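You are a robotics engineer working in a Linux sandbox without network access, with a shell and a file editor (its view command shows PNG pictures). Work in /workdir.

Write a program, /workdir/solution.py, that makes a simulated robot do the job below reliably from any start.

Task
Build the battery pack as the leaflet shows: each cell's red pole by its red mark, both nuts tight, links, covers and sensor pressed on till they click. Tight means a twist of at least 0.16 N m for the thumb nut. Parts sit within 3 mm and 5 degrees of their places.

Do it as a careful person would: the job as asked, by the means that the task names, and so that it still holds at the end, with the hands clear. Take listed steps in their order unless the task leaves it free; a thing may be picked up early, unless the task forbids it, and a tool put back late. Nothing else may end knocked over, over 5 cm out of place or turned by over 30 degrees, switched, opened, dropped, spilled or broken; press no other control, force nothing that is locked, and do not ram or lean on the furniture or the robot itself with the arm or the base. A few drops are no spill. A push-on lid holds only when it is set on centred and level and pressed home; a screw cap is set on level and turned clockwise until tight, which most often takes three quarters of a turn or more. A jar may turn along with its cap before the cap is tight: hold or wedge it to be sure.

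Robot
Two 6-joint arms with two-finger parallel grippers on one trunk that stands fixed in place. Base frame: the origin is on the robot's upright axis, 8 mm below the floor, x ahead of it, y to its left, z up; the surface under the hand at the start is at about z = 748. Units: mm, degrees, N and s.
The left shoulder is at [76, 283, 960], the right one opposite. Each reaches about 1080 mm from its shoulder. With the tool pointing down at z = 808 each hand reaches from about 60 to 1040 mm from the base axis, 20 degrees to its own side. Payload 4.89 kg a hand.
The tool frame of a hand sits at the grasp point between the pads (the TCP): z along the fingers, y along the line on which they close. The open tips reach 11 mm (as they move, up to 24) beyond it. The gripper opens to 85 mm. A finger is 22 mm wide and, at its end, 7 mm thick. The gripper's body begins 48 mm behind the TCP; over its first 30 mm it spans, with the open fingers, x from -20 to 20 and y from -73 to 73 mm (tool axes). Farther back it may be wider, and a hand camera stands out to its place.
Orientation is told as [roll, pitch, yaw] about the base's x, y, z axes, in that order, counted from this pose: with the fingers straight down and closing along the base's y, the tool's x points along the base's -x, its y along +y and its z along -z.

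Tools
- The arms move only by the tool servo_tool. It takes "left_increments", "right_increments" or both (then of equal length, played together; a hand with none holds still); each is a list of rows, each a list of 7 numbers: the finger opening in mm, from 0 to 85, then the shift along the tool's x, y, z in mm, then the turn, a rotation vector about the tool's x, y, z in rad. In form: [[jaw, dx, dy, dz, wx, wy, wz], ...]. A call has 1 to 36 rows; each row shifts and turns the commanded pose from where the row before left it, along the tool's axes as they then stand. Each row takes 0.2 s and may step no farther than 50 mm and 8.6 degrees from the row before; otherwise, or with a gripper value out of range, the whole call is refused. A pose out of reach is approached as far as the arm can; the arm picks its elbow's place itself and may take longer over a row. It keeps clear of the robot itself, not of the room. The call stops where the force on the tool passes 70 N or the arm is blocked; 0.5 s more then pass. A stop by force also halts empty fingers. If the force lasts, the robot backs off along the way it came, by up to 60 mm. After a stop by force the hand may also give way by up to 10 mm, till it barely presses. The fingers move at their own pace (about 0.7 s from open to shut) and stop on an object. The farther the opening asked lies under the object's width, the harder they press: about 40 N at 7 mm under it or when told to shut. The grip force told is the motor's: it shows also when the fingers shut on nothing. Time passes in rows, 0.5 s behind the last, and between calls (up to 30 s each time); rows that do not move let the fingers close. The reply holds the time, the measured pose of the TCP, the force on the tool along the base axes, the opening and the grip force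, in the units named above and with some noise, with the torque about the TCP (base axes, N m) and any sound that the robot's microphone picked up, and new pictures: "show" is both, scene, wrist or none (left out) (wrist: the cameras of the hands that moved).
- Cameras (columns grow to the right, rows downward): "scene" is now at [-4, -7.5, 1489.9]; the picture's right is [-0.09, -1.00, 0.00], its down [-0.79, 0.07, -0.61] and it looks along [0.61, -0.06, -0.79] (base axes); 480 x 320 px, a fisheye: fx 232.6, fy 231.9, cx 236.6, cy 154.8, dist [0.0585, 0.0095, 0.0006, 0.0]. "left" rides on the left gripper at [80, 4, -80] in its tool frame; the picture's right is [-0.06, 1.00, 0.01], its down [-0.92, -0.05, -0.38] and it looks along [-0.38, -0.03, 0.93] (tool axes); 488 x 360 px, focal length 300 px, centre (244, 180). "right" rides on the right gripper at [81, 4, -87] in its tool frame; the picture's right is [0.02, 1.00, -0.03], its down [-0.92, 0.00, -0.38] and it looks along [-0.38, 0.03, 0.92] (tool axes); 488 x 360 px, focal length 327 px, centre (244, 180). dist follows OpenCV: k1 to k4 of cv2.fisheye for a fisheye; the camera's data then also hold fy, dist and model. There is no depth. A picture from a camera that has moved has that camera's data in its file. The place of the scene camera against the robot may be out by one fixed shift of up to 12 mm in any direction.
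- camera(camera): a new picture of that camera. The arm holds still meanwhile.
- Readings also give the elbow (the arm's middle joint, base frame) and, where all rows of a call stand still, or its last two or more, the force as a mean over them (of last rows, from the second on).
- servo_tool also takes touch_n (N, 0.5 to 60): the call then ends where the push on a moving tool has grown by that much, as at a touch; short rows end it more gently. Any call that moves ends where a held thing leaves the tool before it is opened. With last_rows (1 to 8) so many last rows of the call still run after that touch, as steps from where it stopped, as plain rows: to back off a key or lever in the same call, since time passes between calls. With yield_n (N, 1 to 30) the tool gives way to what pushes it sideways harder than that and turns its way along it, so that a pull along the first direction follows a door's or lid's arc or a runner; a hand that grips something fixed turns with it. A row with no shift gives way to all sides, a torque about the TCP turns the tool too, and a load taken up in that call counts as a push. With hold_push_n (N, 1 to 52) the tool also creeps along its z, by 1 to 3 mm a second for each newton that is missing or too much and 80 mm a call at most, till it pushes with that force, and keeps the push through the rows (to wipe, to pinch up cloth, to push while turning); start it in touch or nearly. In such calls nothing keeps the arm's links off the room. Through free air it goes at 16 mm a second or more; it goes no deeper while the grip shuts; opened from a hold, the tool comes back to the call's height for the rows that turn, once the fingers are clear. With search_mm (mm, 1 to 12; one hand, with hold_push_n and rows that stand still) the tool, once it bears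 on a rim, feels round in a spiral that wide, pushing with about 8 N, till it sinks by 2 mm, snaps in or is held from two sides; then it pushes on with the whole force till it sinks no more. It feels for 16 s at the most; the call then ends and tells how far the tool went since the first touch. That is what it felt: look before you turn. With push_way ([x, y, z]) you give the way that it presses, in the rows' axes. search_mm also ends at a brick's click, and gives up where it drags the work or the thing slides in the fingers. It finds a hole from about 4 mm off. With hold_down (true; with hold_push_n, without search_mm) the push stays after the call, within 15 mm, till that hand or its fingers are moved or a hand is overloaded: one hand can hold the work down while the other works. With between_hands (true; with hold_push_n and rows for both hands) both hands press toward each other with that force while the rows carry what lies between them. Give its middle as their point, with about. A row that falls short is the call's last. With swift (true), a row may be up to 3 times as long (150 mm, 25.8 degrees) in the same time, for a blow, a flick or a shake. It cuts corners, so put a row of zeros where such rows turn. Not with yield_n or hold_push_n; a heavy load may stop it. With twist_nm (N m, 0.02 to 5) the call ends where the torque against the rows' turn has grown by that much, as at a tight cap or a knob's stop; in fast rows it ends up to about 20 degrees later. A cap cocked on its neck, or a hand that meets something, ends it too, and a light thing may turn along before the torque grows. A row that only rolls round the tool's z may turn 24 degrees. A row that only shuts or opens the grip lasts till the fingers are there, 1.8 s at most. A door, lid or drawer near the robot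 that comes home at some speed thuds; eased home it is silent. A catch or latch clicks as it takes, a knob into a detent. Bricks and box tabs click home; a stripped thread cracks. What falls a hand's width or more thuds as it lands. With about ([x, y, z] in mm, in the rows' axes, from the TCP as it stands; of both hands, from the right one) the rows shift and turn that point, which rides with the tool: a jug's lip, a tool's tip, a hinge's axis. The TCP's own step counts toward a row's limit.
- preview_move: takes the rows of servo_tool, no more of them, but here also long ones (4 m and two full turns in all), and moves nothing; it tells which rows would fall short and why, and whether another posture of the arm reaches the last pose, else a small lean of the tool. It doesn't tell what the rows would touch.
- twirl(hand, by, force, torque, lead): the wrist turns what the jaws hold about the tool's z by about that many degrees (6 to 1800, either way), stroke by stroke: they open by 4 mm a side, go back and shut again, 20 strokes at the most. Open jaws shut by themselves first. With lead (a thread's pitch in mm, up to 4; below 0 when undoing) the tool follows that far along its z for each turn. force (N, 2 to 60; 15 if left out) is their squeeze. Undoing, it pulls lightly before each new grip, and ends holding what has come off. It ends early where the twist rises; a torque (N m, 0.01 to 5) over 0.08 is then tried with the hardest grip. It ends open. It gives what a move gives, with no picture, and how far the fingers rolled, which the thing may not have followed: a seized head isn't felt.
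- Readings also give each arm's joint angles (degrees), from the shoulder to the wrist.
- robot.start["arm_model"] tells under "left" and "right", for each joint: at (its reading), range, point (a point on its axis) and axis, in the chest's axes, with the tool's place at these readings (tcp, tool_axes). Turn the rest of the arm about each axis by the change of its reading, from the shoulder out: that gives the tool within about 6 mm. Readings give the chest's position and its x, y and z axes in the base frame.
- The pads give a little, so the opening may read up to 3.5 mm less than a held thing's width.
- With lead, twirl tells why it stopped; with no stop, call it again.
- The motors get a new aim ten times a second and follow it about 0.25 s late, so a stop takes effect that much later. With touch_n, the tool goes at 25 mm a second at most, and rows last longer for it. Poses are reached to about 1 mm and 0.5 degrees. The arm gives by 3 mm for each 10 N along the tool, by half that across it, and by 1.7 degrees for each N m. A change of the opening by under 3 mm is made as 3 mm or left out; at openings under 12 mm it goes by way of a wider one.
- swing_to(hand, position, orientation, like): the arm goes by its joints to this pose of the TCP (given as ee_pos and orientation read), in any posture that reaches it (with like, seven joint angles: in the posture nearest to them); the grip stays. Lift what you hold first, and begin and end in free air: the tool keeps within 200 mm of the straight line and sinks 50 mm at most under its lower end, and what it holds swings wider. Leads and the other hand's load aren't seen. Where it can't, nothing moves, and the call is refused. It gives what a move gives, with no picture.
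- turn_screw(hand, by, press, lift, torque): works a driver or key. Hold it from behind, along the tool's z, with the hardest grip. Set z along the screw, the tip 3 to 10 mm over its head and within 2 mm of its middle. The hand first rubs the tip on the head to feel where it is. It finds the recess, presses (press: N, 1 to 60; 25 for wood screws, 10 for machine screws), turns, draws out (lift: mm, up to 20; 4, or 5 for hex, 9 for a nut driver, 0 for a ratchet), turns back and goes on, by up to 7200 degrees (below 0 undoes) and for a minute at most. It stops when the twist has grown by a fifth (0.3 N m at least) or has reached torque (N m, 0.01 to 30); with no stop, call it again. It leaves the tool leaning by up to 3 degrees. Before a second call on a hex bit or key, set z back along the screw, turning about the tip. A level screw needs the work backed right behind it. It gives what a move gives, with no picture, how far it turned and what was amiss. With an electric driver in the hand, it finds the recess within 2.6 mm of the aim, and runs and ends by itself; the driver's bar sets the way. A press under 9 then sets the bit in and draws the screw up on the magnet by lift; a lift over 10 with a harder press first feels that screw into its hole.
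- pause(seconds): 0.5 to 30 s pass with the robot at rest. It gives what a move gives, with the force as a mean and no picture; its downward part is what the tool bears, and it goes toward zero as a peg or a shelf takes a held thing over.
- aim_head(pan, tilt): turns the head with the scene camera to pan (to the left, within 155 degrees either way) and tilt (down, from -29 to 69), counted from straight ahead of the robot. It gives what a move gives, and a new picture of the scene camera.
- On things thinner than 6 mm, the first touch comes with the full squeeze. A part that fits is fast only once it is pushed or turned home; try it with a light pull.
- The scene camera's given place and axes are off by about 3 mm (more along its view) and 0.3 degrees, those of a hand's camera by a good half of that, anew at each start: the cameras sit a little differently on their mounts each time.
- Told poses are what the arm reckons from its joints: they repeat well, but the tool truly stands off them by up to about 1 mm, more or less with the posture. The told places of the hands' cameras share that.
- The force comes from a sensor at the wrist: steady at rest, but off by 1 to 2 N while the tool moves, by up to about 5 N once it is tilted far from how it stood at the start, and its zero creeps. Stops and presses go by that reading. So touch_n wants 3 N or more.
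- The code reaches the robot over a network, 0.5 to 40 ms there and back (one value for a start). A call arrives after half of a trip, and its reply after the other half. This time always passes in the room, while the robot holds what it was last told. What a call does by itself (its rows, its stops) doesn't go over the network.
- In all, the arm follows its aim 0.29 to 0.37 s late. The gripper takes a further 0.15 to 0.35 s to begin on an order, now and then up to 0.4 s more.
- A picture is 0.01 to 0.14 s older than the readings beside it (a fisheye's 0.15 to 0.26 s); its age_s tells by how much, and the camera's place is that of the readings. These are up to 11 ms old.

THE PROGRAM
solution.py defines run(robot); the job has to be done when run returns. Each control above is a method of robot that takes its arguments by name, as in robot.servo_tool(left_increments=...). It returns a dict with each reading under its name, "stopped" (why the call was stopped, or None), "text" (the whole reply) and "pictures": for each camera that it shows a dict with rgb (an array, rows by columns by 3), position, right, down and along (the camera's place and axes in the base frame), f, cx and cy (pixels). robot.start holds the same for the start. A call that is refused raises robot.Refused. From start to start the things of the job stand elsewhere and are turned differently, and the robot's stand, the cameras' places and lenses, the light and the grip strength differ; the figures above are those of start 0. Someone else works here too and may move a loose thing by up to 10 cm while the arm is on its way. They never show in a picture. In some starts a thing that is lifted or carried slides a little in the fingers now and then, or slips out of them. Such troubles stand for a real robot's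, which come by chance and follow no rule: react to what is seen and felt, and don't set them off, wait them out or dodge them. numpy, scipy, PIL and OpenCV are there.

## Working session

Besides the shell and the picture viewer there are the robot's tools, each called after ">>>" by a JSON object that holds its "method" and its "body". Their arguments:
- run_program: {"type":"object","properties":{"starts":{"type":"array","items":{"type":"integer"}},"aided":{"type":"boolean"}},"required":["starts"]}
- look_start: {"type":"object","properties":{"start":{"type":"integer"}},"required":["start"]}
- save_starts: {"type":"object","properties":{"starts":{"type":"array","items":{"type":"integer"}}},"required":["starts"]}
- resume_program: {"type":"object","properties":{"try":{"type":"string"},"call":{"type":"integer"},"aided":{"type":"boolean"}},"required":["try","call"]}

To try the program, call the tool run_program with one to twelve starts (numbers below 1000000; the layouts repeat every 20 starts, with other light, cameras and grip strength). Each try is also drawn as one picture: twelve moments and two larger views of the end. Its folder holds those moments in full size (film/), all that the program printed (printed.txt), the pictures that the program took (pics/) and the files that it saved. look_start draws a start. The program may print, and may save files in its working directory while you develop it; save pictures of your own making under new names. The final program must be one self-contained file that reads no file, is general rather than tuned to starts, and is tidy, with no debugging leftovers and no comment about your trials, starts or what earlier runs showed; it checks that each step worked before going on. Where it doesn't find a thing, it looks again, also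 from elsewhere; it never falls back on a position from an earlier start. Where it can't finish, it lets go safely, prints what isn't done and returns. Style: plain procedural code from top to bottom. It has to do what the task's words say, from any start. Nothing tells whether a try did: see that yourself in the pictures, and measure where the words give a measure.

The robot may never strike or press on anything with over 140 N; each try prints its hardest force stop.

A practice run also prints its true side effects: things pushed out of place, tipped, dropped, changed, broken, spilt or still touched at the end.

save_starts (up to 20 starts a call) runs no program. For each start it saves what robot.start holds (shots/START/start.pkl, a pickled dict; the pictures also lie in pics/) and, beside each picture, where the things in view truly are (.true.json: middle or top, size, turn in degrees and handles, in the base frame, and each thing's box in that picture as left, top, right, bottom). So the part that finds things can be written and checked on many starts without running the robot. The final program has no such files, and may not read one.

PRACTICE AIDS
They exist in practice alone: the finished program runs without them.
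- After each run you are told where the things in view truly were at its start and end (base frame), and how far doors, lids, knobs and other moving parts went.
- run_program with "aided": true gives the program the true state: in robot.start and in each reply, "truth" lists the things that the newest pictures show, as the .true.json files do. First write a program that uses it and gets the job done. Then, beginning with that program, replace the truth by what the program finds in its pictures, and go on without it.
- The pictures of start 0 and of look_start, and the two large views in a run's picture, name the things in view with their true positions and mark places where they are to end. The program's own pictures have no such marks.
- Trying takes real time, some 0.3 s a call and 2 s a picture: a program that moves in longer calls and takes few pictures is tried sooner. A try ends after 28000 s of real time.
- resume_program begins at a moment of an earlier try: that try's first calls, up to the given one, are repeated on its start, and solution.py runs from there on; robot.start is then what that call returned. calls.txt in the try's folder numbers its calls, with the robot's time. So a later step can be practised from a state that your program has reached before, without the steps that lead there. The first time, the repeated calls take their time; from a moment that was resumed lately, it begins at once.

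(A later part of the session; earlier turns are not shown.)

```bash
cd /workdir && wc -l src/*.py && cat src/10_motion.py src/20_view.py src/30_shapes.py
```

```text
  192 src/10_motion.py
   90 src/20_view.py
  179 src/30_shapes.py
  155 src/40_fit.py
  102 src/50_find.py
  124 src/55_room.py
  100 src/60_travel.py
   68 src/65_survey.py
  154 src/70_plan.py
 1164 total
"""Builds the battery pack: barriers, cells, top frame, nuts, links, sensor and covers.

Lengths are in mm and angles in degrees. A pose is a 4 x 4 matrix in the base frame.
"""
import cv2
import numpy as np
from scipy import ndimage
from scipy.spatial import cKDTree
from scipy.spatial.transform import Rotation

HANDS = ("left", "right")
UP = np.array([0.0, 0.0, 1.0])
DOWNWARD = np.diag([-1.0, 1.0, -1.0, 1.0])
TABLE_TINT = np.array([1.04, 1.04, 0.92])
STATE = {}


class Trouble(Exception):
    """A step did not work out; the text says what was seen or felt."""


# ---------------------------------------------------------------- poses

def shift(x=0.0, y=0.0, z=0.0):
    pose = np.eye(4)
    pose[:3, 3] = x, y, z
    return pose


def spin(x=0.0, y=0.0, z=0.0):
    """The turn by a rotation vector."""
    pose = np.eye(4)
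    pose[:3, :3] = cv2.Rodrigues(np.radians([x, y, z]))[0]
    return pose


def inverse(pose):
    result = np.eye(4)
    result[:3, :3] = pose[:3, :3].T
    result[:3, 3] = -pose[:3, :3].T @ pose[:3, 3]
    return result


def apply(pose, points):
    return np.asarray(points, float) @ pose[:3, :3].T + pose[:3, 3]


def turn_of(pose):
    return Rotation.from_matrix(pose[:3, :3]).as_rotvec(degrees=True)


def unit(vectors):
    vectors = np.asarray(vectors, float)
    return vectors / np.maximum(np.linalg.norm(vectors, axis=-1, keepdims=True), 1e-9)


def heading(vector):
    return float(np.degrees(np.arctan2(vector[1], vector[0])))


def angle_between(first, second):
    return float(np.degrees(np.arccos(np.clip(unit(first) @ unit(second), -1, 1))))


def apart(first, second):
    """Distance and angle between two poses."""
    step = inverse(first) @ second
    return float(np.linalg.norm(step[:3, 3])), float(np.linalg.norm(turn_of(step)))


def raised(pose, height):
    return shift(z=height) @ pose


def moved_to(pose, position):
    result = pose.copy()
    result[:3, 3] = position
    return result


# ---------------------------------------------------------------- the arms

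def arm_dimensions(start, hand):
    model = start["arm_model"][hand]
    points, across = np.array(model["point"]), np.array(model["axis"][1])
    flat = points - np.outer(points @ across, across)
    return {"base": points[0] + start["chest position"],
            "upper": np.linalg.norm(flat[3] - flat[0]),
            "fore": np.linalg.norm(flat[4] - flat[3]),
            "side": (points[6] - points[0]) @ across,
            "wrist": abs((points[6] - points[5]) @ model["axis"][5]),
            "tool": abs((model["tcp"] - points[5]) @ model["axis"][6])}


def posture(hand, pose):
    """Where elbow and wrist stand for a tool pose, and the slack left before a joint's limit."""
    arm = STATE[hand]["arm"]
    along = pose[:3, 2]
    head = pose[:3, 3] - arm["tool"] * along
    out = head - arm["base"]
    azimuth = np.arctan2(out[1], out[0]) - np.arcsin(np.clip(arm["side"] / np.hypot(*out[:2]), -1, 1))
    ahead = np.array([np.cos(azimuth), np.sin(azimuth), 0.0])
    across = np.array([-ahead[1], ahead[0], 0.0])
    link = unit(np.cross(along, across))
    knuckle = head - arm["wrist"] * link
    wrist = knuckle - arm["side"] * across
    far, high = (wrist - arm["base"]) @ ahead, wrist[2] - arm["base"][2]
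    span = np.hypot(far, high)
    bend = (span ** 2 + arm["upper"] ** 2 - arm["fore"] ** 2) / (2 * span * arm["upper"])
    rise = np.arctan2(high, far) + np.arccos(np.clip(bend, -1, 1))
    elbow = arm["base"] + arm["upper"] * (np.cos(rise) * ahead + np.sin(rise) * UP)
    roll = float(np.degrees(np.arctan2(link @ pose[:3, 1], -link @ pose[:3, 0])))
    slack = min(arm["upper"] + arm["fore"] - 5 - span, far - 190, 4 * (164 - abs(roll)),
                4 * (62 - abs(angle_between(along, across) - 90)))
    return {"joints": np.array([elbow, wrist, knuckle, head]), "roll": roll, "slack": slack}


def with_roll(hand, pose, roll):
    return pose @ spin(z=roll - posture(hand, pose)["roll"])


def tip_reach(opening):
    """How far the finger tips stand beyond the grasp point."""
    return float(np.interp(opening, [0, 6, 15, 25, 35, 45, 55, 70, 85],
                           [24.0, 24.0, 24.0, 23.6, 22.8, 21.5, 19.6, 16.0, 10.7]))


def note(reply):
    """Keeps the readings and pictures of a reply."""
    for hand in HANDS:
        side = STATE[hand]
        if hand + "_ee_pos" in reply:
            pose = shift(*reply[hand + "_ee_pos"])
            pose[:3, :3] = Rotation.from_euler("xyz", reply[hand + "_orientation"], degrees=True).as_matrix()
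            side["pose"] = pose @ DOWNWARD
            side["opening"] = reply[hand + "_grip_width"]
            side["force"] = np.array(reply[hand + "_ft_force"])
        if hand in reply.get("pictures", {}):
            side["view"] = make_view(hand, reply["pictures"][hand])
    return reply


def play(paths, **options):
    """Leads each hand through its list of poses and keeps track of the commanded pose."""
    count = max(len(path) for path in paths.values())
    show = options.pop("show", None)
    for first in range(0, count, 36):
        rows = {}
        for hand, path in paths.items():
            side = STATE[hand]
            rows[hand + "_increments"] = []
            for index in range(first, min(first + 36, count)):
                goal = path[min(index, len(path) - 1)]
                step = inverse(side["aim"]) @ goal
                row = np.round(np.r_[side["jaw"], step[:3, 3], np.radians(turn_of(step))], 7)
                rows[hand + "_increments"].append(row.tolist())
                side["aim"] = goal
        if show and first + 36 >= count:
            options["show"] = show
        reply = note(STATE["robot"].servo_tool(**rows, **options))
        if reply["stopped"]:
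            break
    for hand in paths:
        side = STATE[hand]
        distance, angle = apart(side["aim"], side["pose"])
        if reply["stopped"] or "hold_push_n" in options or distance > 3 or angle > 2:
            side["aim"] = side["pose"]
    return reply


def straight(start, goal, pace=40.0):
    """Poses along a straight line, at most pace mm apart."""
    distance, angle = apart(start, goal)
    count = int(max(1, np.ceil(distance / pace), np.ceil(angle / 8)))
    turn = turn_of(inverse(start) @ goal)
    return [moved_to(start @ spin(*turn * share), start[:3, 3] + share * (goal[:3, 3] - start[:3, 3]))
            for share in np.arange(1, count + 1) / count]


def sweep(hand, start, goal, pace=40.0):
    """Like straight, but the wrist turns the way round that its last joint allows."""
    first, last = posture(hand, start)["roll"], posture(hand, goal)["roll"]
    lean = unit(np.cross(start[:3, 2], goal[:3, 2])) * angle_between(start[:3, 2], goal[:3, 2])
    distance = np.linalg.norm(goal[:3, 3] - start[:3, 3])
    count = int(max(1, np.ceil(distance / pace), np.ceil(np.hypot(last - first, np.linalg.norm(lean)) / 7)))
    path = [start]
    for share in np.arange(1, count + 1) / count:
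        pose = moved_to(spin(*lean * share) @ start, start[:3, 3] + share * (goal[:3, 3] - start[:3, 3]))
        path += straight(path[-1], with_roll(hand, pose, first + share * (last - first)), pace + 1)
    return path[1:]


# ---------------------------------------------------------------- pictures

def make_view(hand, picture):
    """A hand camera's picture with what is needed to measure in it."""
    told = shift(*picture["position"])
    told[:3, :3] = Rotation.from_matrix(np.array([picture["right"], picture["down"], picture["along"]]).T).as_matrix()
    return {"hand": hand, "rgb": np.asarray(picture["rgb"]), "told": told, "f": picture["f"],
            "centre": np.array([picture["cx"] - 0.5, picture["cy"] - 0.5]),
            "tool": STATE[hand]["pose"], "opening": STATE[hand]["opening"]}


def camera_pose(view):
    return view["told"] @ STATE[view["hand"]]["mount_error"]


def project(view, points):
    local = apply(inverse(camera_pose(view)), points)
    return local[..., :2] / np.maximum(local[..., 2:], 1.0) * view["f"] + view["centre"]


def onto_level(view, pixels, level):
    """Where the rays through these pixels meet a level plane."""
    camera = camera_pose(view)
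    flat = (np.asarray(pixels, float) - view["centre"]) / view["f"]
    rays = np.concatenate([flat, np.ones_like(flat[..., :1])], -1) @ camera[:3, :3].T
    return camera[:3, 3] + rays * (level - camera[2, 3]) / np.minimum(rays[..., 2:], -0.05)


def sample(image, pixels, border=0.0):
    """The image's values at a two-dimensional array of pixel places."""
    pixels = np.clip(pixels, -9, 9999).astype(np.float32)
    return cv2.remap(image, pixels[..., 0], pixels[..., 1], cv2.INTER_LINEAR, borderValue=(border,) * 4)


def corners(low, high):
    return np.array([[x, y, z] for x in (low[0], high[0]) for y in (low[1], high[1]) for z in (low[2], high[2])], float)


def open_sight(view):
    """One for the pixels that the hand's own fingers do not hide."""
    if "sight" not in view:
        mask = np.ones(view["rgb"].shape[:2], np.float32)
        half, tip = view["opening"] / 2, tip_reach(view["opening"])
        for side in (-1, 1):
            outline = np.vstack([corners((-13, side * (half - 0.5), tip - 45), (13, side * (half + 15), tip + 2)),
                                 corners((-18, side * (half + 5), tip - 60), (18, side * (half + 33), tip - 40))])
            pixels = project(view, apply(view["tool"], outline))
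            cv2.fillConvexPoly(mask, cv2.convexHull(np.round(pixels).astype(np.int32)), 0)
        view["sight"] = mask
    return view["sight"]


def table_colour(views):
    """The commonest colour among the bright, even stretches of these pictures."""
    pixels = []
    for view in views:
        small = cv2.resize(view["rgb"], None, fx=0.25, fy=0.25, interpolation=cv2.INTER_AREA).astype(np.float32)
        even = cv2.morphologyEx(small.mean(2), cv2.MORPH_GRADIENT, np.ones((5, 5))) < 14
        pixels.append(small[even])
    pixels = np.vstack(pixels)
    return np.median(pixels[pixels.sum(1) > 0.75 * np.percentile(pixels.sum(1), 90)], axis=0)


def balanced(view):
    """The picture with the camera's colour cast taken out, the table being about one in brightness."""
    if "balanced" not in view:
        view["balanced"] = (view["rgb"] * (TABLE_TINT / STATE[view["hand"]]["table_colour"])).astype(np.float32)
    return view["balanced"]


def level_grid(low, high, step, level):
    xs, ys = np.arange(low[0], high[0], step), np.arange(low[1], high[1], step)
    return np.stack(np.broadcast_arrays(xs[:, None], ys[None, :], level), -1).astype(float)


def level_homography(view, grid):
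    """Takes a level grid's column and row to the view's pixel."""
    local = apply(inverse(camera_pose(view)), [grid[0, 1], grid[1, 0], grid[0, 0]])
    lens = np.array([[view["f"], 0, view["centre"][0]], [0, view["f"], view["centre"][1]], [0, 0, 1]])
    return lens @ np.array([local[0] - local[2], local[1] - local[2], local[2]]).T


def from_above(view, image, grid):
    """The image laid onto a level grid of points, and where the view shows the grid."""
    mapping, size, flags = level_homography(view, grid), grid.shape[1::-1], cv2.INTER_LINEAR | cv2.WARP_INVERSE_MAP
    ahead = mapping[2, 2] + mapping[2, 0] * np.arange(size[0]) + mapping[2, 1] * np.arange(size[1])[:, None] > 20
    shown = cv2.warpPerspective(open_sight(view), mapping, size, flags=flags) > 0.99
    return cv2.warpPerspective(image, mapping, size, flags=flags), shown & ahead


# ---------------------------------------------------------------- what the parts look like

HUES = {"red": (1, 13, 0.30), "orange": (20, 10, 0.45), "yellow": (49, 10, 0.42),
        "tan": (46, 22, 0.22), "green": (125, 32, 0.20), "blue": (206, 14, 0.38)}
CHANNELS = {"red": (0.8, -0.55, -0.25), "orange": (0.6, -0.1, -0.7), "yellow": (0.3, 0.25, -0.85),
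            "tan": (0.7, 0.2, -0.7), "green": (-0.75, 0.55, -0.2), "blue": (-0.8, 0.0, 0.55),
            "dark": (-0.58, -0.58, -0.58), "black": (-0.58, -0.58, -0.58),
            "light": (0.58, 0.58, 0.58), "any": (0.0, 0.0, 0.0)}
PITCH, ROW, STUD = 31.4, 15.7, 79.45
FLOOR, WALL, DECK, LID = 4.6, 44.6, 78.2, 84.3
BAYS = PITCH * np.array([-1.5, -0.5, 0.5, 1.5])


def ramp(values, middle, width):
    return np.clip((values - middle) / width + 0.5, 0, 1)


def colour_map(view, colour):
    """How well each pixel fits a colour, from zero to one."""
    if colour not in view:
        hue, strength, value = cv2.split(cv2.cvtColor(cv2.GaussianBlur(balanced(view), (0, 0), 0.6), cv2.COLOR_RGB2HSV))
        if colour == "dark":
            view[colour] = ramp(value, 0.66, -0.4) * ramp(strength * value, 0.22, -0.1)
        elif colour == "grey":
            blueness = balanced(view)[..., 2] - balanced(view)[..., 0]
            view[colour] = ramp(value - 4 * blueness, 0.6, -0.3) * ramp(strength * value, 0.24, -0.1)
        elif colour == "light":
            view[colour] = ramp(value, 0.9, 0.8) * ramp(strength, 0.2, -0.15)
        elif colour == "table":
            tint = cv2.GaussianBlur(balanced(view), (0, 0), 1.0) / TABLE_TINT.astype(np.float32)
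            view[colour] = ramp(np.ptp(tint, axis=2) / (value + 0.01), 0.085, -0.04) * ramp(value, 0.6, 0.2)
            view[colour] *= ramp(cv2.morphologyEx(value, cv2.MORPH_TOPHAT, np.ones((15, 15))), 0.2, -0.1)
        elif colour in ("black", "hole"):
            width = 61 if colour == "black" else 19
            view[colour] = ramp(value / (cv2.morphologyEx(value, cv2.MORPH_CLOSE, np.ones((width, width))) + 0.001), 0.65, -0.4)
            view[colour] *= ramp(strength, 0.35, -0.15) if colour == "black" else 1
        elif colour == "metal":
            shine = cv2.morphologyEx(np.log(value + 0.05), cv2.MORPH_GRADIENT, np.ones((7, 7)))
            view[colour] = ramp(shine, 0.45, 0.4) * ramp(strength, 0.35, -0.15)
        elif colour == "bright line":
            view[colour] = ramp(cv2.morphologyEx(value, cv2.MORPH_TOPHAT, np.ones((9, 9))), 0.15, 0.3)
        else:
            middle, spread, least = HUES[colour]
            off = np.abs((hue - middle + 180) % 360 - 180)
            view[colour] = ramp(off, spread + 1, -8) * ramp(strength, least, 0.12) * ramp(value, 0.2, 0.1)
    return view[colour]


def rectangle(x0, x1, y0, y1, z):
    (x0, x1), (y0, y1) = sorted((x0, x1)), sorted((y0, y1))
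    return np.array([[x0, y0, z], [x1, y0, z], [x1, y1, z], [x0, y1, z]], float)


def circle(x, y, z, radius, count=20):
    angles = np.arange(count) * 2 * np.pi / count
    return np.c_[x + radius * np.cos(angles), y + radius * np.sin(angles), np.full(count, float(z))]


def cylinder(radius, bottom, top):
    return np.vstack([circle(0, 0, bottom, radius), circle(0, 0, top, radius)])


def lattice(xs, ys, zs):
    return np.stack(np.meshgrid(xs, ys, zs), -1).reshape(-1, 3).astype(float)


def case_shape():
    marks = [(rectangle(side * 61.4, side * 90.8, -33.3, 33.3, DECK), "any") for side in (-1, 1)]
    reds, plain = [], []
    for x, side in zip(BAYS, (1, -1, 1, -1)):
        marks += [(rectangle(x - 10, x + 10, side * 27.4, side * 33.3, WALL), "red"),
                  (rectangle(x - 10, x + 10, side * 6.7, side * 24.6, FLOOR), "red")]
        for points, sign in ((reds, side), (plain, -side)):
            points += [lattice([x - 6, x, x + 6], sign * 30.3, WALL), lattice([x - 5, x + 5], sign * 14, FLOOR)]
    towers = lattice([-86, -68, 68, 86], [-28, -12, 12, 28], DECK)
    label = lattice([70, 76, 82], -33.3, [58, 70])
    return {"colour": "grey", "marks": marks, "solid": None, "rests": [np.eye(4)],
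            "blocks": [((61.4, -33.3, 0), (90.8, 33.3, DECK)), ((-90.8, -33.3, 0), (-61.4, 33.3, DECK)),
                       ((-62, 27.4, 0), (62, 33.3, WALL)), ((-62, -33.3, 0), (62, -27.4, WALL)),
                       ((77, -2.5, DECK), (82, 2.5, 91)), ((-82, -2.5, DECK), (-77, 2.5, 91))],
            "spots": [(np.vstack(reds), UP, "red", 0.6), (np.vstack(plain), UP, "red", -0.4),
                      (np.vstack([towers, lattice([-85, -40, 0, 40, 85], [-28, 0, 28], 5)]), None, "grey", 0.4),
                      (label, (0, -1, 0), "red", 0.08), (label, (0, -1, 0), "grey", -0.08)]}


def cell_shape():
    green = lattice([-10, 10], [-22, 0, 22], [6, 25, 45])
    return {"colour": "green", "solid": np.vstack([corners((-13, -25.2, 0), (13, 25.2, 72)), corners((-11.9, -26.3, 0), (11.9, 26.3, 72))]),
            "rests": [np.eye(4), spin(y=90), spin(y=-90), spin(x=90), spin(x=-90)],
            "key": ("red", (0, ROW, 73.4), 6),
            "marks": [(rectangle(-10.75, 10.75, 7.8, 23.55, 73.4), "dark"),
                      (rectangle(-10.75, 10.75, -23.55, -7.8, 73.4), "dark")],
            "blocks": [((-13.1, -26.4, 0), (13.1, 26.4, 73.4)),
                       ((-3, 12.7, 73.4), (3, 18.7, 90)), ((-3, -18.7, 73.4), (3, -12.7, 90))],
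            "spots": [(green, None, "green", 0.45),
                      (lattice([-7, 7], [11, 20], 73.4), UP, "red", 0.3),
                      (lattice([-7, 7], [-11, -20], 73.4), UP, "dark", 0.2),
                      (lattice([-7, 7], [-4, 4], 73.4), UP, "light", 0.15)]}


def barrier_shape():
    return {"colour": "tan", "solid": corners((-1.6, -29.5, 0), (1.6, 29.5, 63)),
            "marks": [(rectangle(-1.6, 1.6, -29.5, 29.5, 63), "light")],
            "rests": [np.eye(4), spin(y=90)], "blocks": [((-1.55, -29.5, 0), (1.55, 29.5, 63))],
            "key": ("bright line", (0, 0, 63), 4), "foot": 4,
            "spots": [(lattice(0, [-26, -13, 0, 13, 26], [30, 45, 59]), None, "tan", 0.6),
                      (np.vstack([lattice(0, [-35, 35], [40, 62]), lattice(0, [-15, 15], 72)]), None, "tan", -0.3),
                      (lattice(0, np.linspace(-27, 27, 7), 63), UP, "bright line", 0.5),
                      (lattice([-7, 7], [-20, 0, 20], 63), UP, "bright line", -0.3),
                      (lattice([-16, 16], [-30, 0, 30], 12), UP, "dark", 0.5)]}


def frame_shape():
    holes = [(x, ROW, 3.55) for x in BAYS] + [(x, -ROW, 3.55) for x in BAYS[1:3]]
    holes += [(0, ROW, 2.5), (STUD, 0, 3.3), (-STUD, 0, 3.3)]
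    discs = [(BAYS[0], -ROW, 10.67), (BAYS[3], -ROW, 10.67)]
    marks = [(circle(x, y, 6, radius, 14), "dark") for x, y, radius in holes + discs]
    marks += [(rectangle(side * 65.05, side * 87.2, -26.15, -14.95, 6), "dark") for side in (-1, 1)]
    printed = np.vstack([circle(BAYS[3], -ROW, 6, 7, 6), lattice([69, 76, 83], -20.5, 6)])
    return {"colour": "red", "solid": None, "rests": [np.eye(4)], "key": ("red", (BAYS[3], -ROW, 6), 7),
            "marks": marks + [(rectangle(-90.8, 90.8, -27.5, 27.5, 6), "light")],
            "blocks": [((-90.8, -27.5, 0), (90.8, 27.5, 6))],
            "spots": [(printed, UP, "red", 0.4), (printed * (-1, 1, 1), UP, "dark", 0.35),
                      (np.vstack([lattice([-85, -62, -31, 31, 62, 85], [8, 23], 6), lattice([-28, 0, 28], [-22, -5], 6)]),
                       UP, "light", 0.45)]}


def small_shape(colour, solid, holes=(), pin=False):
    low, high = solid.min(0), solid.max(0)
    middle, half = (low + high) / 2, (high - low) / 2
    inside = middle + half * lattice([-0.65, 0, 0.65], [-0.55, 0.55], [-0.7, 0.7])
    around = middle + (half + 5) * np.delete(lattice([-1, 0, 1], [-1, 0, 1], [-1, 0, 1]), 13, 0)
    shape = {"colour": colour, "solid": solid, "rests": [np.eye(4), spin(x=90), spin(x=180)], "blocks": [(low, high)],
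             "marks": [(circle(x, 0, 0, 3.85, 12)[::-1], "dark") for x in holes],
             "spots": [(inside, None, colour, 1.0), (around, None, colour, -0.9)]}
    if holes:
        dots = np.vstack([circle(x, 0, 0, 1.3, 4) for x in holes])
        shape["spots"] += [(dots, -UP, "hole", 0.3), (dots + high[2] * UP, UP, "hole", -0.3)]
    if pin:
        dots = lattice([-1, 1], [-1, 1], [3, 5])
        shape["spots"] += [(-dots, None, "metal", 0.3), (dots + (high[2] + 1) * UP, None, "metal", -0.2)]
    return shape


def nut_shape():
    shape = small_shape("blue", np.vstack([cylinder(11.8, 4, 14.6), circle(0, 0, 0, 6)]))
    return dict(shape, marks=[(circle(0, 0, 14.6, 3.1, 12), "dark")])


def holder_shape():
    shape = small_shape("black", corners((-13.8, -13.8, 0), (13.8, 13.8, 11.4)))
    shape["spots"] += [(circle(0, 0, 6, 12.5), None, "black", 0.5), (circle(0, 0, 6, 40, 40), None, "dark", -2.0)]
    return dict(shape, marks=[(circle(0, 0, 11.4, 2.85), "dark")], rests=[np.eye(4)])


COVER = np.vstack([cylinder(7.75, 0, 16.7), circle(0, 0, 19.7, 5.8)])
LINK = np.vstack([rectangle(-22.5, 22.5, -6.2, 6.2, 0), rectangle(-22.4, 22.4, -6.85, 6.85, 16), rectangle(-21.6, 21.6, -6, 6, 16.7)])
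SENSOR = np.vstack([cylinder(5.7, 0, 22.3), circle(0, 0, 23.3, 5.1)])
SHAPES = {"case": case_shape(), "cell": cell_shape(), "barrier": barrier_shape(), "frame": frame_shape(),
          "nut": nut_shape(), "holder": holder_shape(),
          "link": small_shape("orange", LINK, holes=(-ROW, ROW)),
          "sensor": small_shape("yellow", SENSOR, pin=True),
          "red cover": small_shape("red", COVER, holes=(0,)),
          "black cover": small_shape("black", COVER, holes=(0,))}


def middle_of(kind):
    blocks = np.array(SHAPES[kind]["blocks"][:2 if kind == "case" else 1], float)
    return blocks.mean((0, 1)) * STATE["scale"]


def centre_of(part):
    return apply(part["pose"], middle_of(part["kind"]))


def corners_of(kind):
    return np.vstack([corners(*block) for block in SHAPES[kind]["blocks"]]) * STATE["scale"]
```

```bash
cd /workdir && cat src/40_fit.py src/50_find.py
```

```text
# ---------------------------------------------------------------- measuring parts in pictures

def likeness(kind, poses, views):
    """How well the colours in the views agree with a part at each of these poses."""
    total = np.zeros(len(poses))
    for points, facing, colour, weight in SHAPES[kind]["spots"]:
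        world = np.einsum("hij,pj->hpi", poses[:, :3, :3], points * STATE["scale"]) + poses[:, None, :3, 3]
        found, seen = 0.0, 0.0
        for view in views:
            pixels = project(view, world)
            shown = sample(open_sight(view), pixels)
            if facing is not None:
                toward = unit(camera_pose(view)[:3, 3] - world[:, 0])
                shown = shown * ramp(np.sum(toward * (poses[:, :3, :3] @ facing), 1), 0.15, 0.1)[:, None]
            found = found + shown * sample(colour_map(view, colour), pixels)
            seen = seen + shown
        total += weight * np.mean(found / np.maximum(seen, max(1, len(views) / 4)), 1)
    return total


def best_pose(kind, poses, views, play_room, rounds=7):
    """Improves the likeliest of the poses by trying ever smaller shifts and turns about the part's middle."""
    dice = np.random.default_rng(0)
    scores = likeness(kind, poses, views)
    for size in np.geomspace(1, 0.12, rounds):
        keep = np.argsort(-scores)[:max(4, int(16 * size))]
        tried = np.repeat(poses[keep], 240 // len(keep), 0)
        change = dice.normal(size=(len(tried), 6)) * play_room * size
        middle = tried[:, :3, :3] @ middle_of(kind) + tried[:, :3, 3]
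        tried[:, :3, :3] = Rotation.from_rotvec(change[:, 3:], degrees=True).as_matrix() @ tried[:, :3, :3]
        tried[:, :3, 3] = middle + change[:, :3] - tried[:, :3, :3] @ middle_of(kind)
        poses, scores = np.concatenate([poses[keep], tried]), np.r_[scores[keep], likeness(kind, tried, views)]
    return poses[np.argmax(scores)], float(scores.max())


def colour_share(colour, views, grid):
    """For each point of a level grid, the share of the views that show this colour there, and their number."""
    found, seen = 0.0, 0.0
    for view in views:
        image, shown = from_above(view, colour_map(view, colour), grid)
        found, seen = found + image * shown, seen + shown
    return found / np.maximum(seen, 1), seen


def colour_peaks(colour, views, grid, blur, least, count):
    """The places on a level grid where most views show this colour."""
    share, width = colour_share(colour, views, grid)[0], blur / (grid[1, 0, 0] - grid[0, 0, 0])
    share = cv2.GaussianBlur(share, (0, 0), width) - cv2.GaussianBlur(share, (0, 0), 3 * width)
    peaks = (share == ndimage.maximum_filter(share, int(3 * width) + 2)) & (share > least)
    return grid[peaks][np.argsort(-share[peaks])][:count]


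def behind(eye, points, pose, blocks):
    """Which points are hidden from the eye by one of the blocks."""
    eye, points = apply(inverse(pose), eye), apply(inverse(pose), points)
    rays = unit(eye - points) + 1e-9
    hidden = np.zeros(len(points), bool)
    for low, high in blocks:
        first, second = (low - points) / rays, (high - points) / rays
        hidden |= np.maximum(first, second).min(1) > np.maximum(np.minimum(first, second).max(1), 2.5)
    return hidden


def outline_points(kind, pose, view, others):
    """Points along the edges of a part that the view should show, with their outward ways and colours."""
    shape, scale = SHAPES[kind], STATE["scale"]
    loops = [(polygon * scale, colour, True) for polygon, colour in shape["marks"]]
    if shape["solid"] is not None:
        pixels = project(view, apply(pose, shape["solid"] * scale)).astype(np.float32)
        rim = cv2.convexHull(pixels, clockwise=True, returnPoints=False)[:, 0]
        loops.append((shape["solid"][rim] * scale, shape["colour"], False))
    rows = [np.zeros((0, 9))]
    for loop, colour, printed in loops:
        pixels = project(view, apply(pose, loop))
        if cv2.contourArea(pixels.astype(np.float32), True) > -8:
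            continue
        for start, end, step in zip(loop, np.roll(loop, -1, 0), np.roll(pixels, -1, 0) - pixels):
            count = int(np.clip(np.linalg.norm(step) / 5, 1, 16))
            shares = (np.arange(count)[:, None] + 1) / (count + 1)
            rows.append(np.c_[start + shares * (end - start),
                              np.tile([*unit([-step[1], step[0]]), *CHANNELS[colour], printed], (count, 1))])
    rows = np.vstack(rows)
    eye, world = camera_pose(view)[:3, 3], apply(pose, rows[:, :3])
    half, tip = view["opening"] / 2, tip_reach(view["opening"])
    fingers = np.array([((-13, half - 0.5, -60), (13, half + 16, tip + 2)), ((-13, -half - 16, -60), (13, 0.5 - half, tip + 2))])
    hidden = behind(eye, world, view["tool"], fingers)
    hidden |= behind(eye, world, pose, np.array(shape["blocks"]) * scale) & (rows[:, 8] > 0)
    for other in others:
        hidden |= behind(eye, world, other["pose"], np.array(SHAPES[other["kind"]]["blocks"]) * scale + [[-1], [1]])
    return rows[~hidden, :3], rows[~hidden, 3:5], rows[~hidden, 5:8]


def nearest_edges(view, pixels, outward, channels, reach):
    """Searches across each expected edge for the real one; gives its place and whether there is one."""
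    steps = np.arange(-reach - 1.5, reach + 1.6, 0.5)
    across = pixels[:, None] + steps[None, :, None] * outward[:, None]
    along = (outward[:, ::-1] * (1, -1))[:, None]
    profile = sum(sample(balanced(view), across + offset * along) for offset in (-1, 0, 1)) / 3
    slope = -2 * ndimage.gaussian_filter1d(profile, 1.4, axis=1, order=1, mode="nearest")
    strength = np.where(channels.any(1)[:, None], np.sum(slope * channels[:, None], 2), np.linalg.norm(slope, axis=2))
    before, middle, after = strength[:, :-2], strength[:, 1:-1], strength[:, 2:]
    peaks = middle * (middle >= before) * (middle > after)
    best = np.arange(len(pixels)), np.argmax(peaks * np.exp(-0.5 * (steps[1:-1] / reach) ** 2), 1)
    curve = np.minimum(before[best] - 2 * middle[best] + after[best], -1e-6)
    offset = steps[1:-1][best[1]] + 0.25 * (before[best] - after[best]) / curve
    return pixels + offset[:, None] * outward, peaks[best] > 0.02


def stepped(change):
    return shift(*change[:3]) @ spin(*change[3:6])


def fit_edges(kind, pose, views, doubt, others=(), axes=None, reaches=(7, 4, 2.5), scale_doubt=0.0, mount_doubt=0.0):
    """Moves a part's outline onto the edges in the views.

    doubt tells how far the pose may be out along and about the axes (by default the base's, at the part's middle).
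    The parts' common scale and the seat of the camera on its hand can be found at the same time.
    Gives the pose and the share of the outline that lies on an edge.
    """
    axes = shift(*apply(pose, middle_of(kind))) if axes is None else axes
    side, scale = STATE[views[0]["hand"]], STATE["scale"]
    mount = side["mount_error"]
    doubts = np.r_[doubt, mount_doubt * np.array([1, 1, 1, 0.1, 0.1, 0.1]), scale_doubt]
    free = np.flatnonzero(doubts)

    def take(change):
        side["mount_error"], STATE["scale"] = mount @ stepped(change[6:12]), scale + change[12]
        return axes @ stepped(change) @ inverse(axes) @ pose

    def misses(change, edges):
        moved = take(change)
        return np.concatenate([np.sum((project(view, apply(moved, points * STATE["scale"])) - found) * outward, 1)
                               for view, points, outward, found in edges] + [[]])

    change = np.zeros(13)
    for reach in reaches:
        moved, edges, expected = take(change), [], 0
        for view in views:
            points, outward, channels = outline_points(kind, moved, view, others)
            pixels = project(view, apply(moved, points))
            inside = np.all((pixels > reach + 3) & (pixels < np.array(view["rgb"].shape[1::-1]) - reach - 4), 1)
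            if inside.any():
                found, good = nearest_edges(view, pixels[inside], outward[inside], channels[inside], reach)
                edges.append((view, points[inside][good] / STATE["scale"], outward[inside][good], found[good]))
                expected += inside.sum()
        for _ in range(4):
            miss = misses(change, edges)
            slopes = np.array([misses(change + 0.01 * doubts * (np.arange(13) == index), edges) - miss for index in free]) * 100
            weighted = slopes / (1 + (miss / (0.25 * reach)) ** 2)
            step = np.linalg.solve(weighted @ slopes.T + np.eye(len(free)), weighted @ miss + change[free] / doubts[free])
            change[free] -= step * doubts[free]
    on_edge = np.sum(np.exp(-misses(change, edges) ** 2)) / max(expected, 12)
    return take(change), float(on_edge)


# ---------------------------------------------------------------- finding the parts

WORK_AREA = (250, -850), (1200, 850)
KIT = {"cell": 4, "barrier": 3, "frame": 1, "link": 3, "nut": 2, "holder": 1, "sensor": 1,
       "red cover": 1, "black cover": 1}


def on_table(kind, turn):
    """The pose of a part that rests on the table, turned this way."""
    return shift(z=STATE["table"] - apply(turn, corners_of(kind))[:, 2].min()) @ turn


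def turned_copies(poses, key, point, step):
    """The poses turned about the upright in steps, with a point of the part over a point of the table."""
    turned = [spin(z=yaw) @ pose for pose in poses for yaw in range(0, 360, step)]
    return np.array([shift(*(point - apply(pose, key))[:2]) @ pose for pose in turned])


def find_case(views):
    """Finds the case, and by it the height of the table and the size of the parts."""
    grid = level_grid(*WORK_AREA, 5, STATE["table"] + 30)
    found = []
    for point in colour_peaks("grey", views, grid, 25, 0.15, 8):
        poses = turned_copies([shift(z=STATE["table"])], np.zeros(3), point, 10)
        poses = np.concatenate([poses @ shift(x=offset) for offset in range(-70, 71, 10)])
        found.append(best_pose("case", poses, views, (9, 9, 10, 0, 0, 5), 10))
    if not found:
        return None
    pose, score = max(found, key=lambda item: item[1])
    both = np.array([pose @ shift(x=bays * PITCH) @ spin(z=yaw) for bays in (-2, 0, 2) for yaw in (0, 180)])
    pose = both[np.argmax(likeness("case", both, views))]
    pose, on_edge = fit_edges("case", pose, views, (5, 5, 8, 0, 0, 3), reaches=(4, 3, 2), scale_doubt=0.03)
    return pose, on_edge


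def candidates(kind, views, low, high, fallen=False):
    """Everything in this stretch of the table that looks like such a part, the likeliest first."""
    shape, size = SHAPES[kind], np.median(np.ptp(corners_of(kind), axis=0))
    rests = [on_table(kind, rest) for rest in shape["rests"]]
    searches = [(shape["colour"], middle_of(kind), min(size / 3, 12), rests)]
    if "key" in shape:
        colour, key, blur = shape["key"]
        searches = [(colour, np.array(key) * STATE["scale"], blur, [raised(rests[0], shape.get("foot", 0))])]
        searches += [(shape["colour"], middle_of(kind), 14, rests[1:])] * (fallen and len(rests) > 1)
    play_room, rounds = ((8, 8, 8, 6, 6, 6), 16) if kind == "frame" else ((5, 5, 1, 0, 0, 10), 7)
    found = []
    for colour, key, blur, poses in searches:
        grid = level_grid(low, high, 2, np.mean([apply(pose, key)[2] for pose in poses]))
        if kind == "frame":
            poses = poses + [raised(poses[0], 10) @ spin(x=lean) for lean in (-20, 0, 20)]
        for point in colour_peaks(colour, views, grid, blur, 0.04, 40 if kind == "barrier" else 16):
            tried = turned_copies(poses, key, point, 10)
            if likeness(kind, tried, views).max() > 0.15:
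                pose, score = best_pose(kind, tried, views, play_room, rounds)
                found.append({"kind": kind, "pose": pose, "score": score})
    distinct = []
    for part in sorted(found, key=lambda part: -part["score"]):
        if all(np.linalg.norm(centre_of(part) - centre_of(other)) > 0.55 * size for other in distinct):
            distinct.append(part)
    return distinct


def mere_print(part):
    """Whether what looks like a part lies within a known part or a tall thing."""
    middle = centre_of(part)
    inside = [distance_to(known, middle) < (8 if known["kind"] == "frame" else 3) for known in STATE["parts"]]
    return any(inside) or "key" not in SHAPES[part["kind"]] and STATE["tall"].query_ball_point(middle, 42, return_length=True) > 8


def new_parts(kind, views, low, high, fallen=False):
    """Candidates that are not some known part, ranked by colours and edges together."""
    found = [part for part in candidates(kind, views, low, high, fallen) if not mere_print(part)][:KIT[kind] + 3]
    for part in found:
        lean = 3 if kind == "frame" else 0
        part["pose"], on_edge = fit_edges(kind, part["pose"], views, (2, 2, 2, lean, lean, 5), STATE["parts"], reaches=(3, 2))
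        part["score"] += on_edge
    return sorted(found, key=lambda part: -part["score"])


def how_it_lies(kind, middle, views, others):
    """Tries a small part on each of its sides near a place.

    Gives the best pose, the share of its outline that lies on edges, and its lead over the best other way up.
    """
    found = []
    for rest, likelier in zip(SHAPES[kind]["rests"], (0.05, 0.0, -0.15)):
        poses = turned_copies([on_table(kind, rest)], middle_of(kind), middle, 15)
        poses = np.concatenate([poses, raised(poses, max(0, middle[2] - apply(poses[0], middle_of(kind))[2]))])
        pose = best_pose(kind, poses, views, (3, 3, 1, 0, 0, 10))[0]
        centre = shift(*apply(pose, middle_of(kind)))
        for yaw in range(0, 360, 360 if abs(rest[2, 2]) > 0.5 else 180 if kind == "link" else 45):
            turned = centre @ spin(z=yaw) @ inverse(centre) @ pose
            fitted, on_edge = fit_edges(kind, turned, views, (3, 3, 3, 3, 3, 20), others)
            found.append((on_edge + likeness(kind, fitted[None], views)[0] + likelier, on_edge, fitted))
    score, on_edge, pose = max(found, key=lambda item: item[0])
    return pose, on_edge, score - max(item[0] for item in found if item[2][:3, 2] @ pose[:3, 2] < 0.7)


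def all_but(*parts):
    return [known for known in STATE["parts"] if not any(known is part for part in parts)]
```

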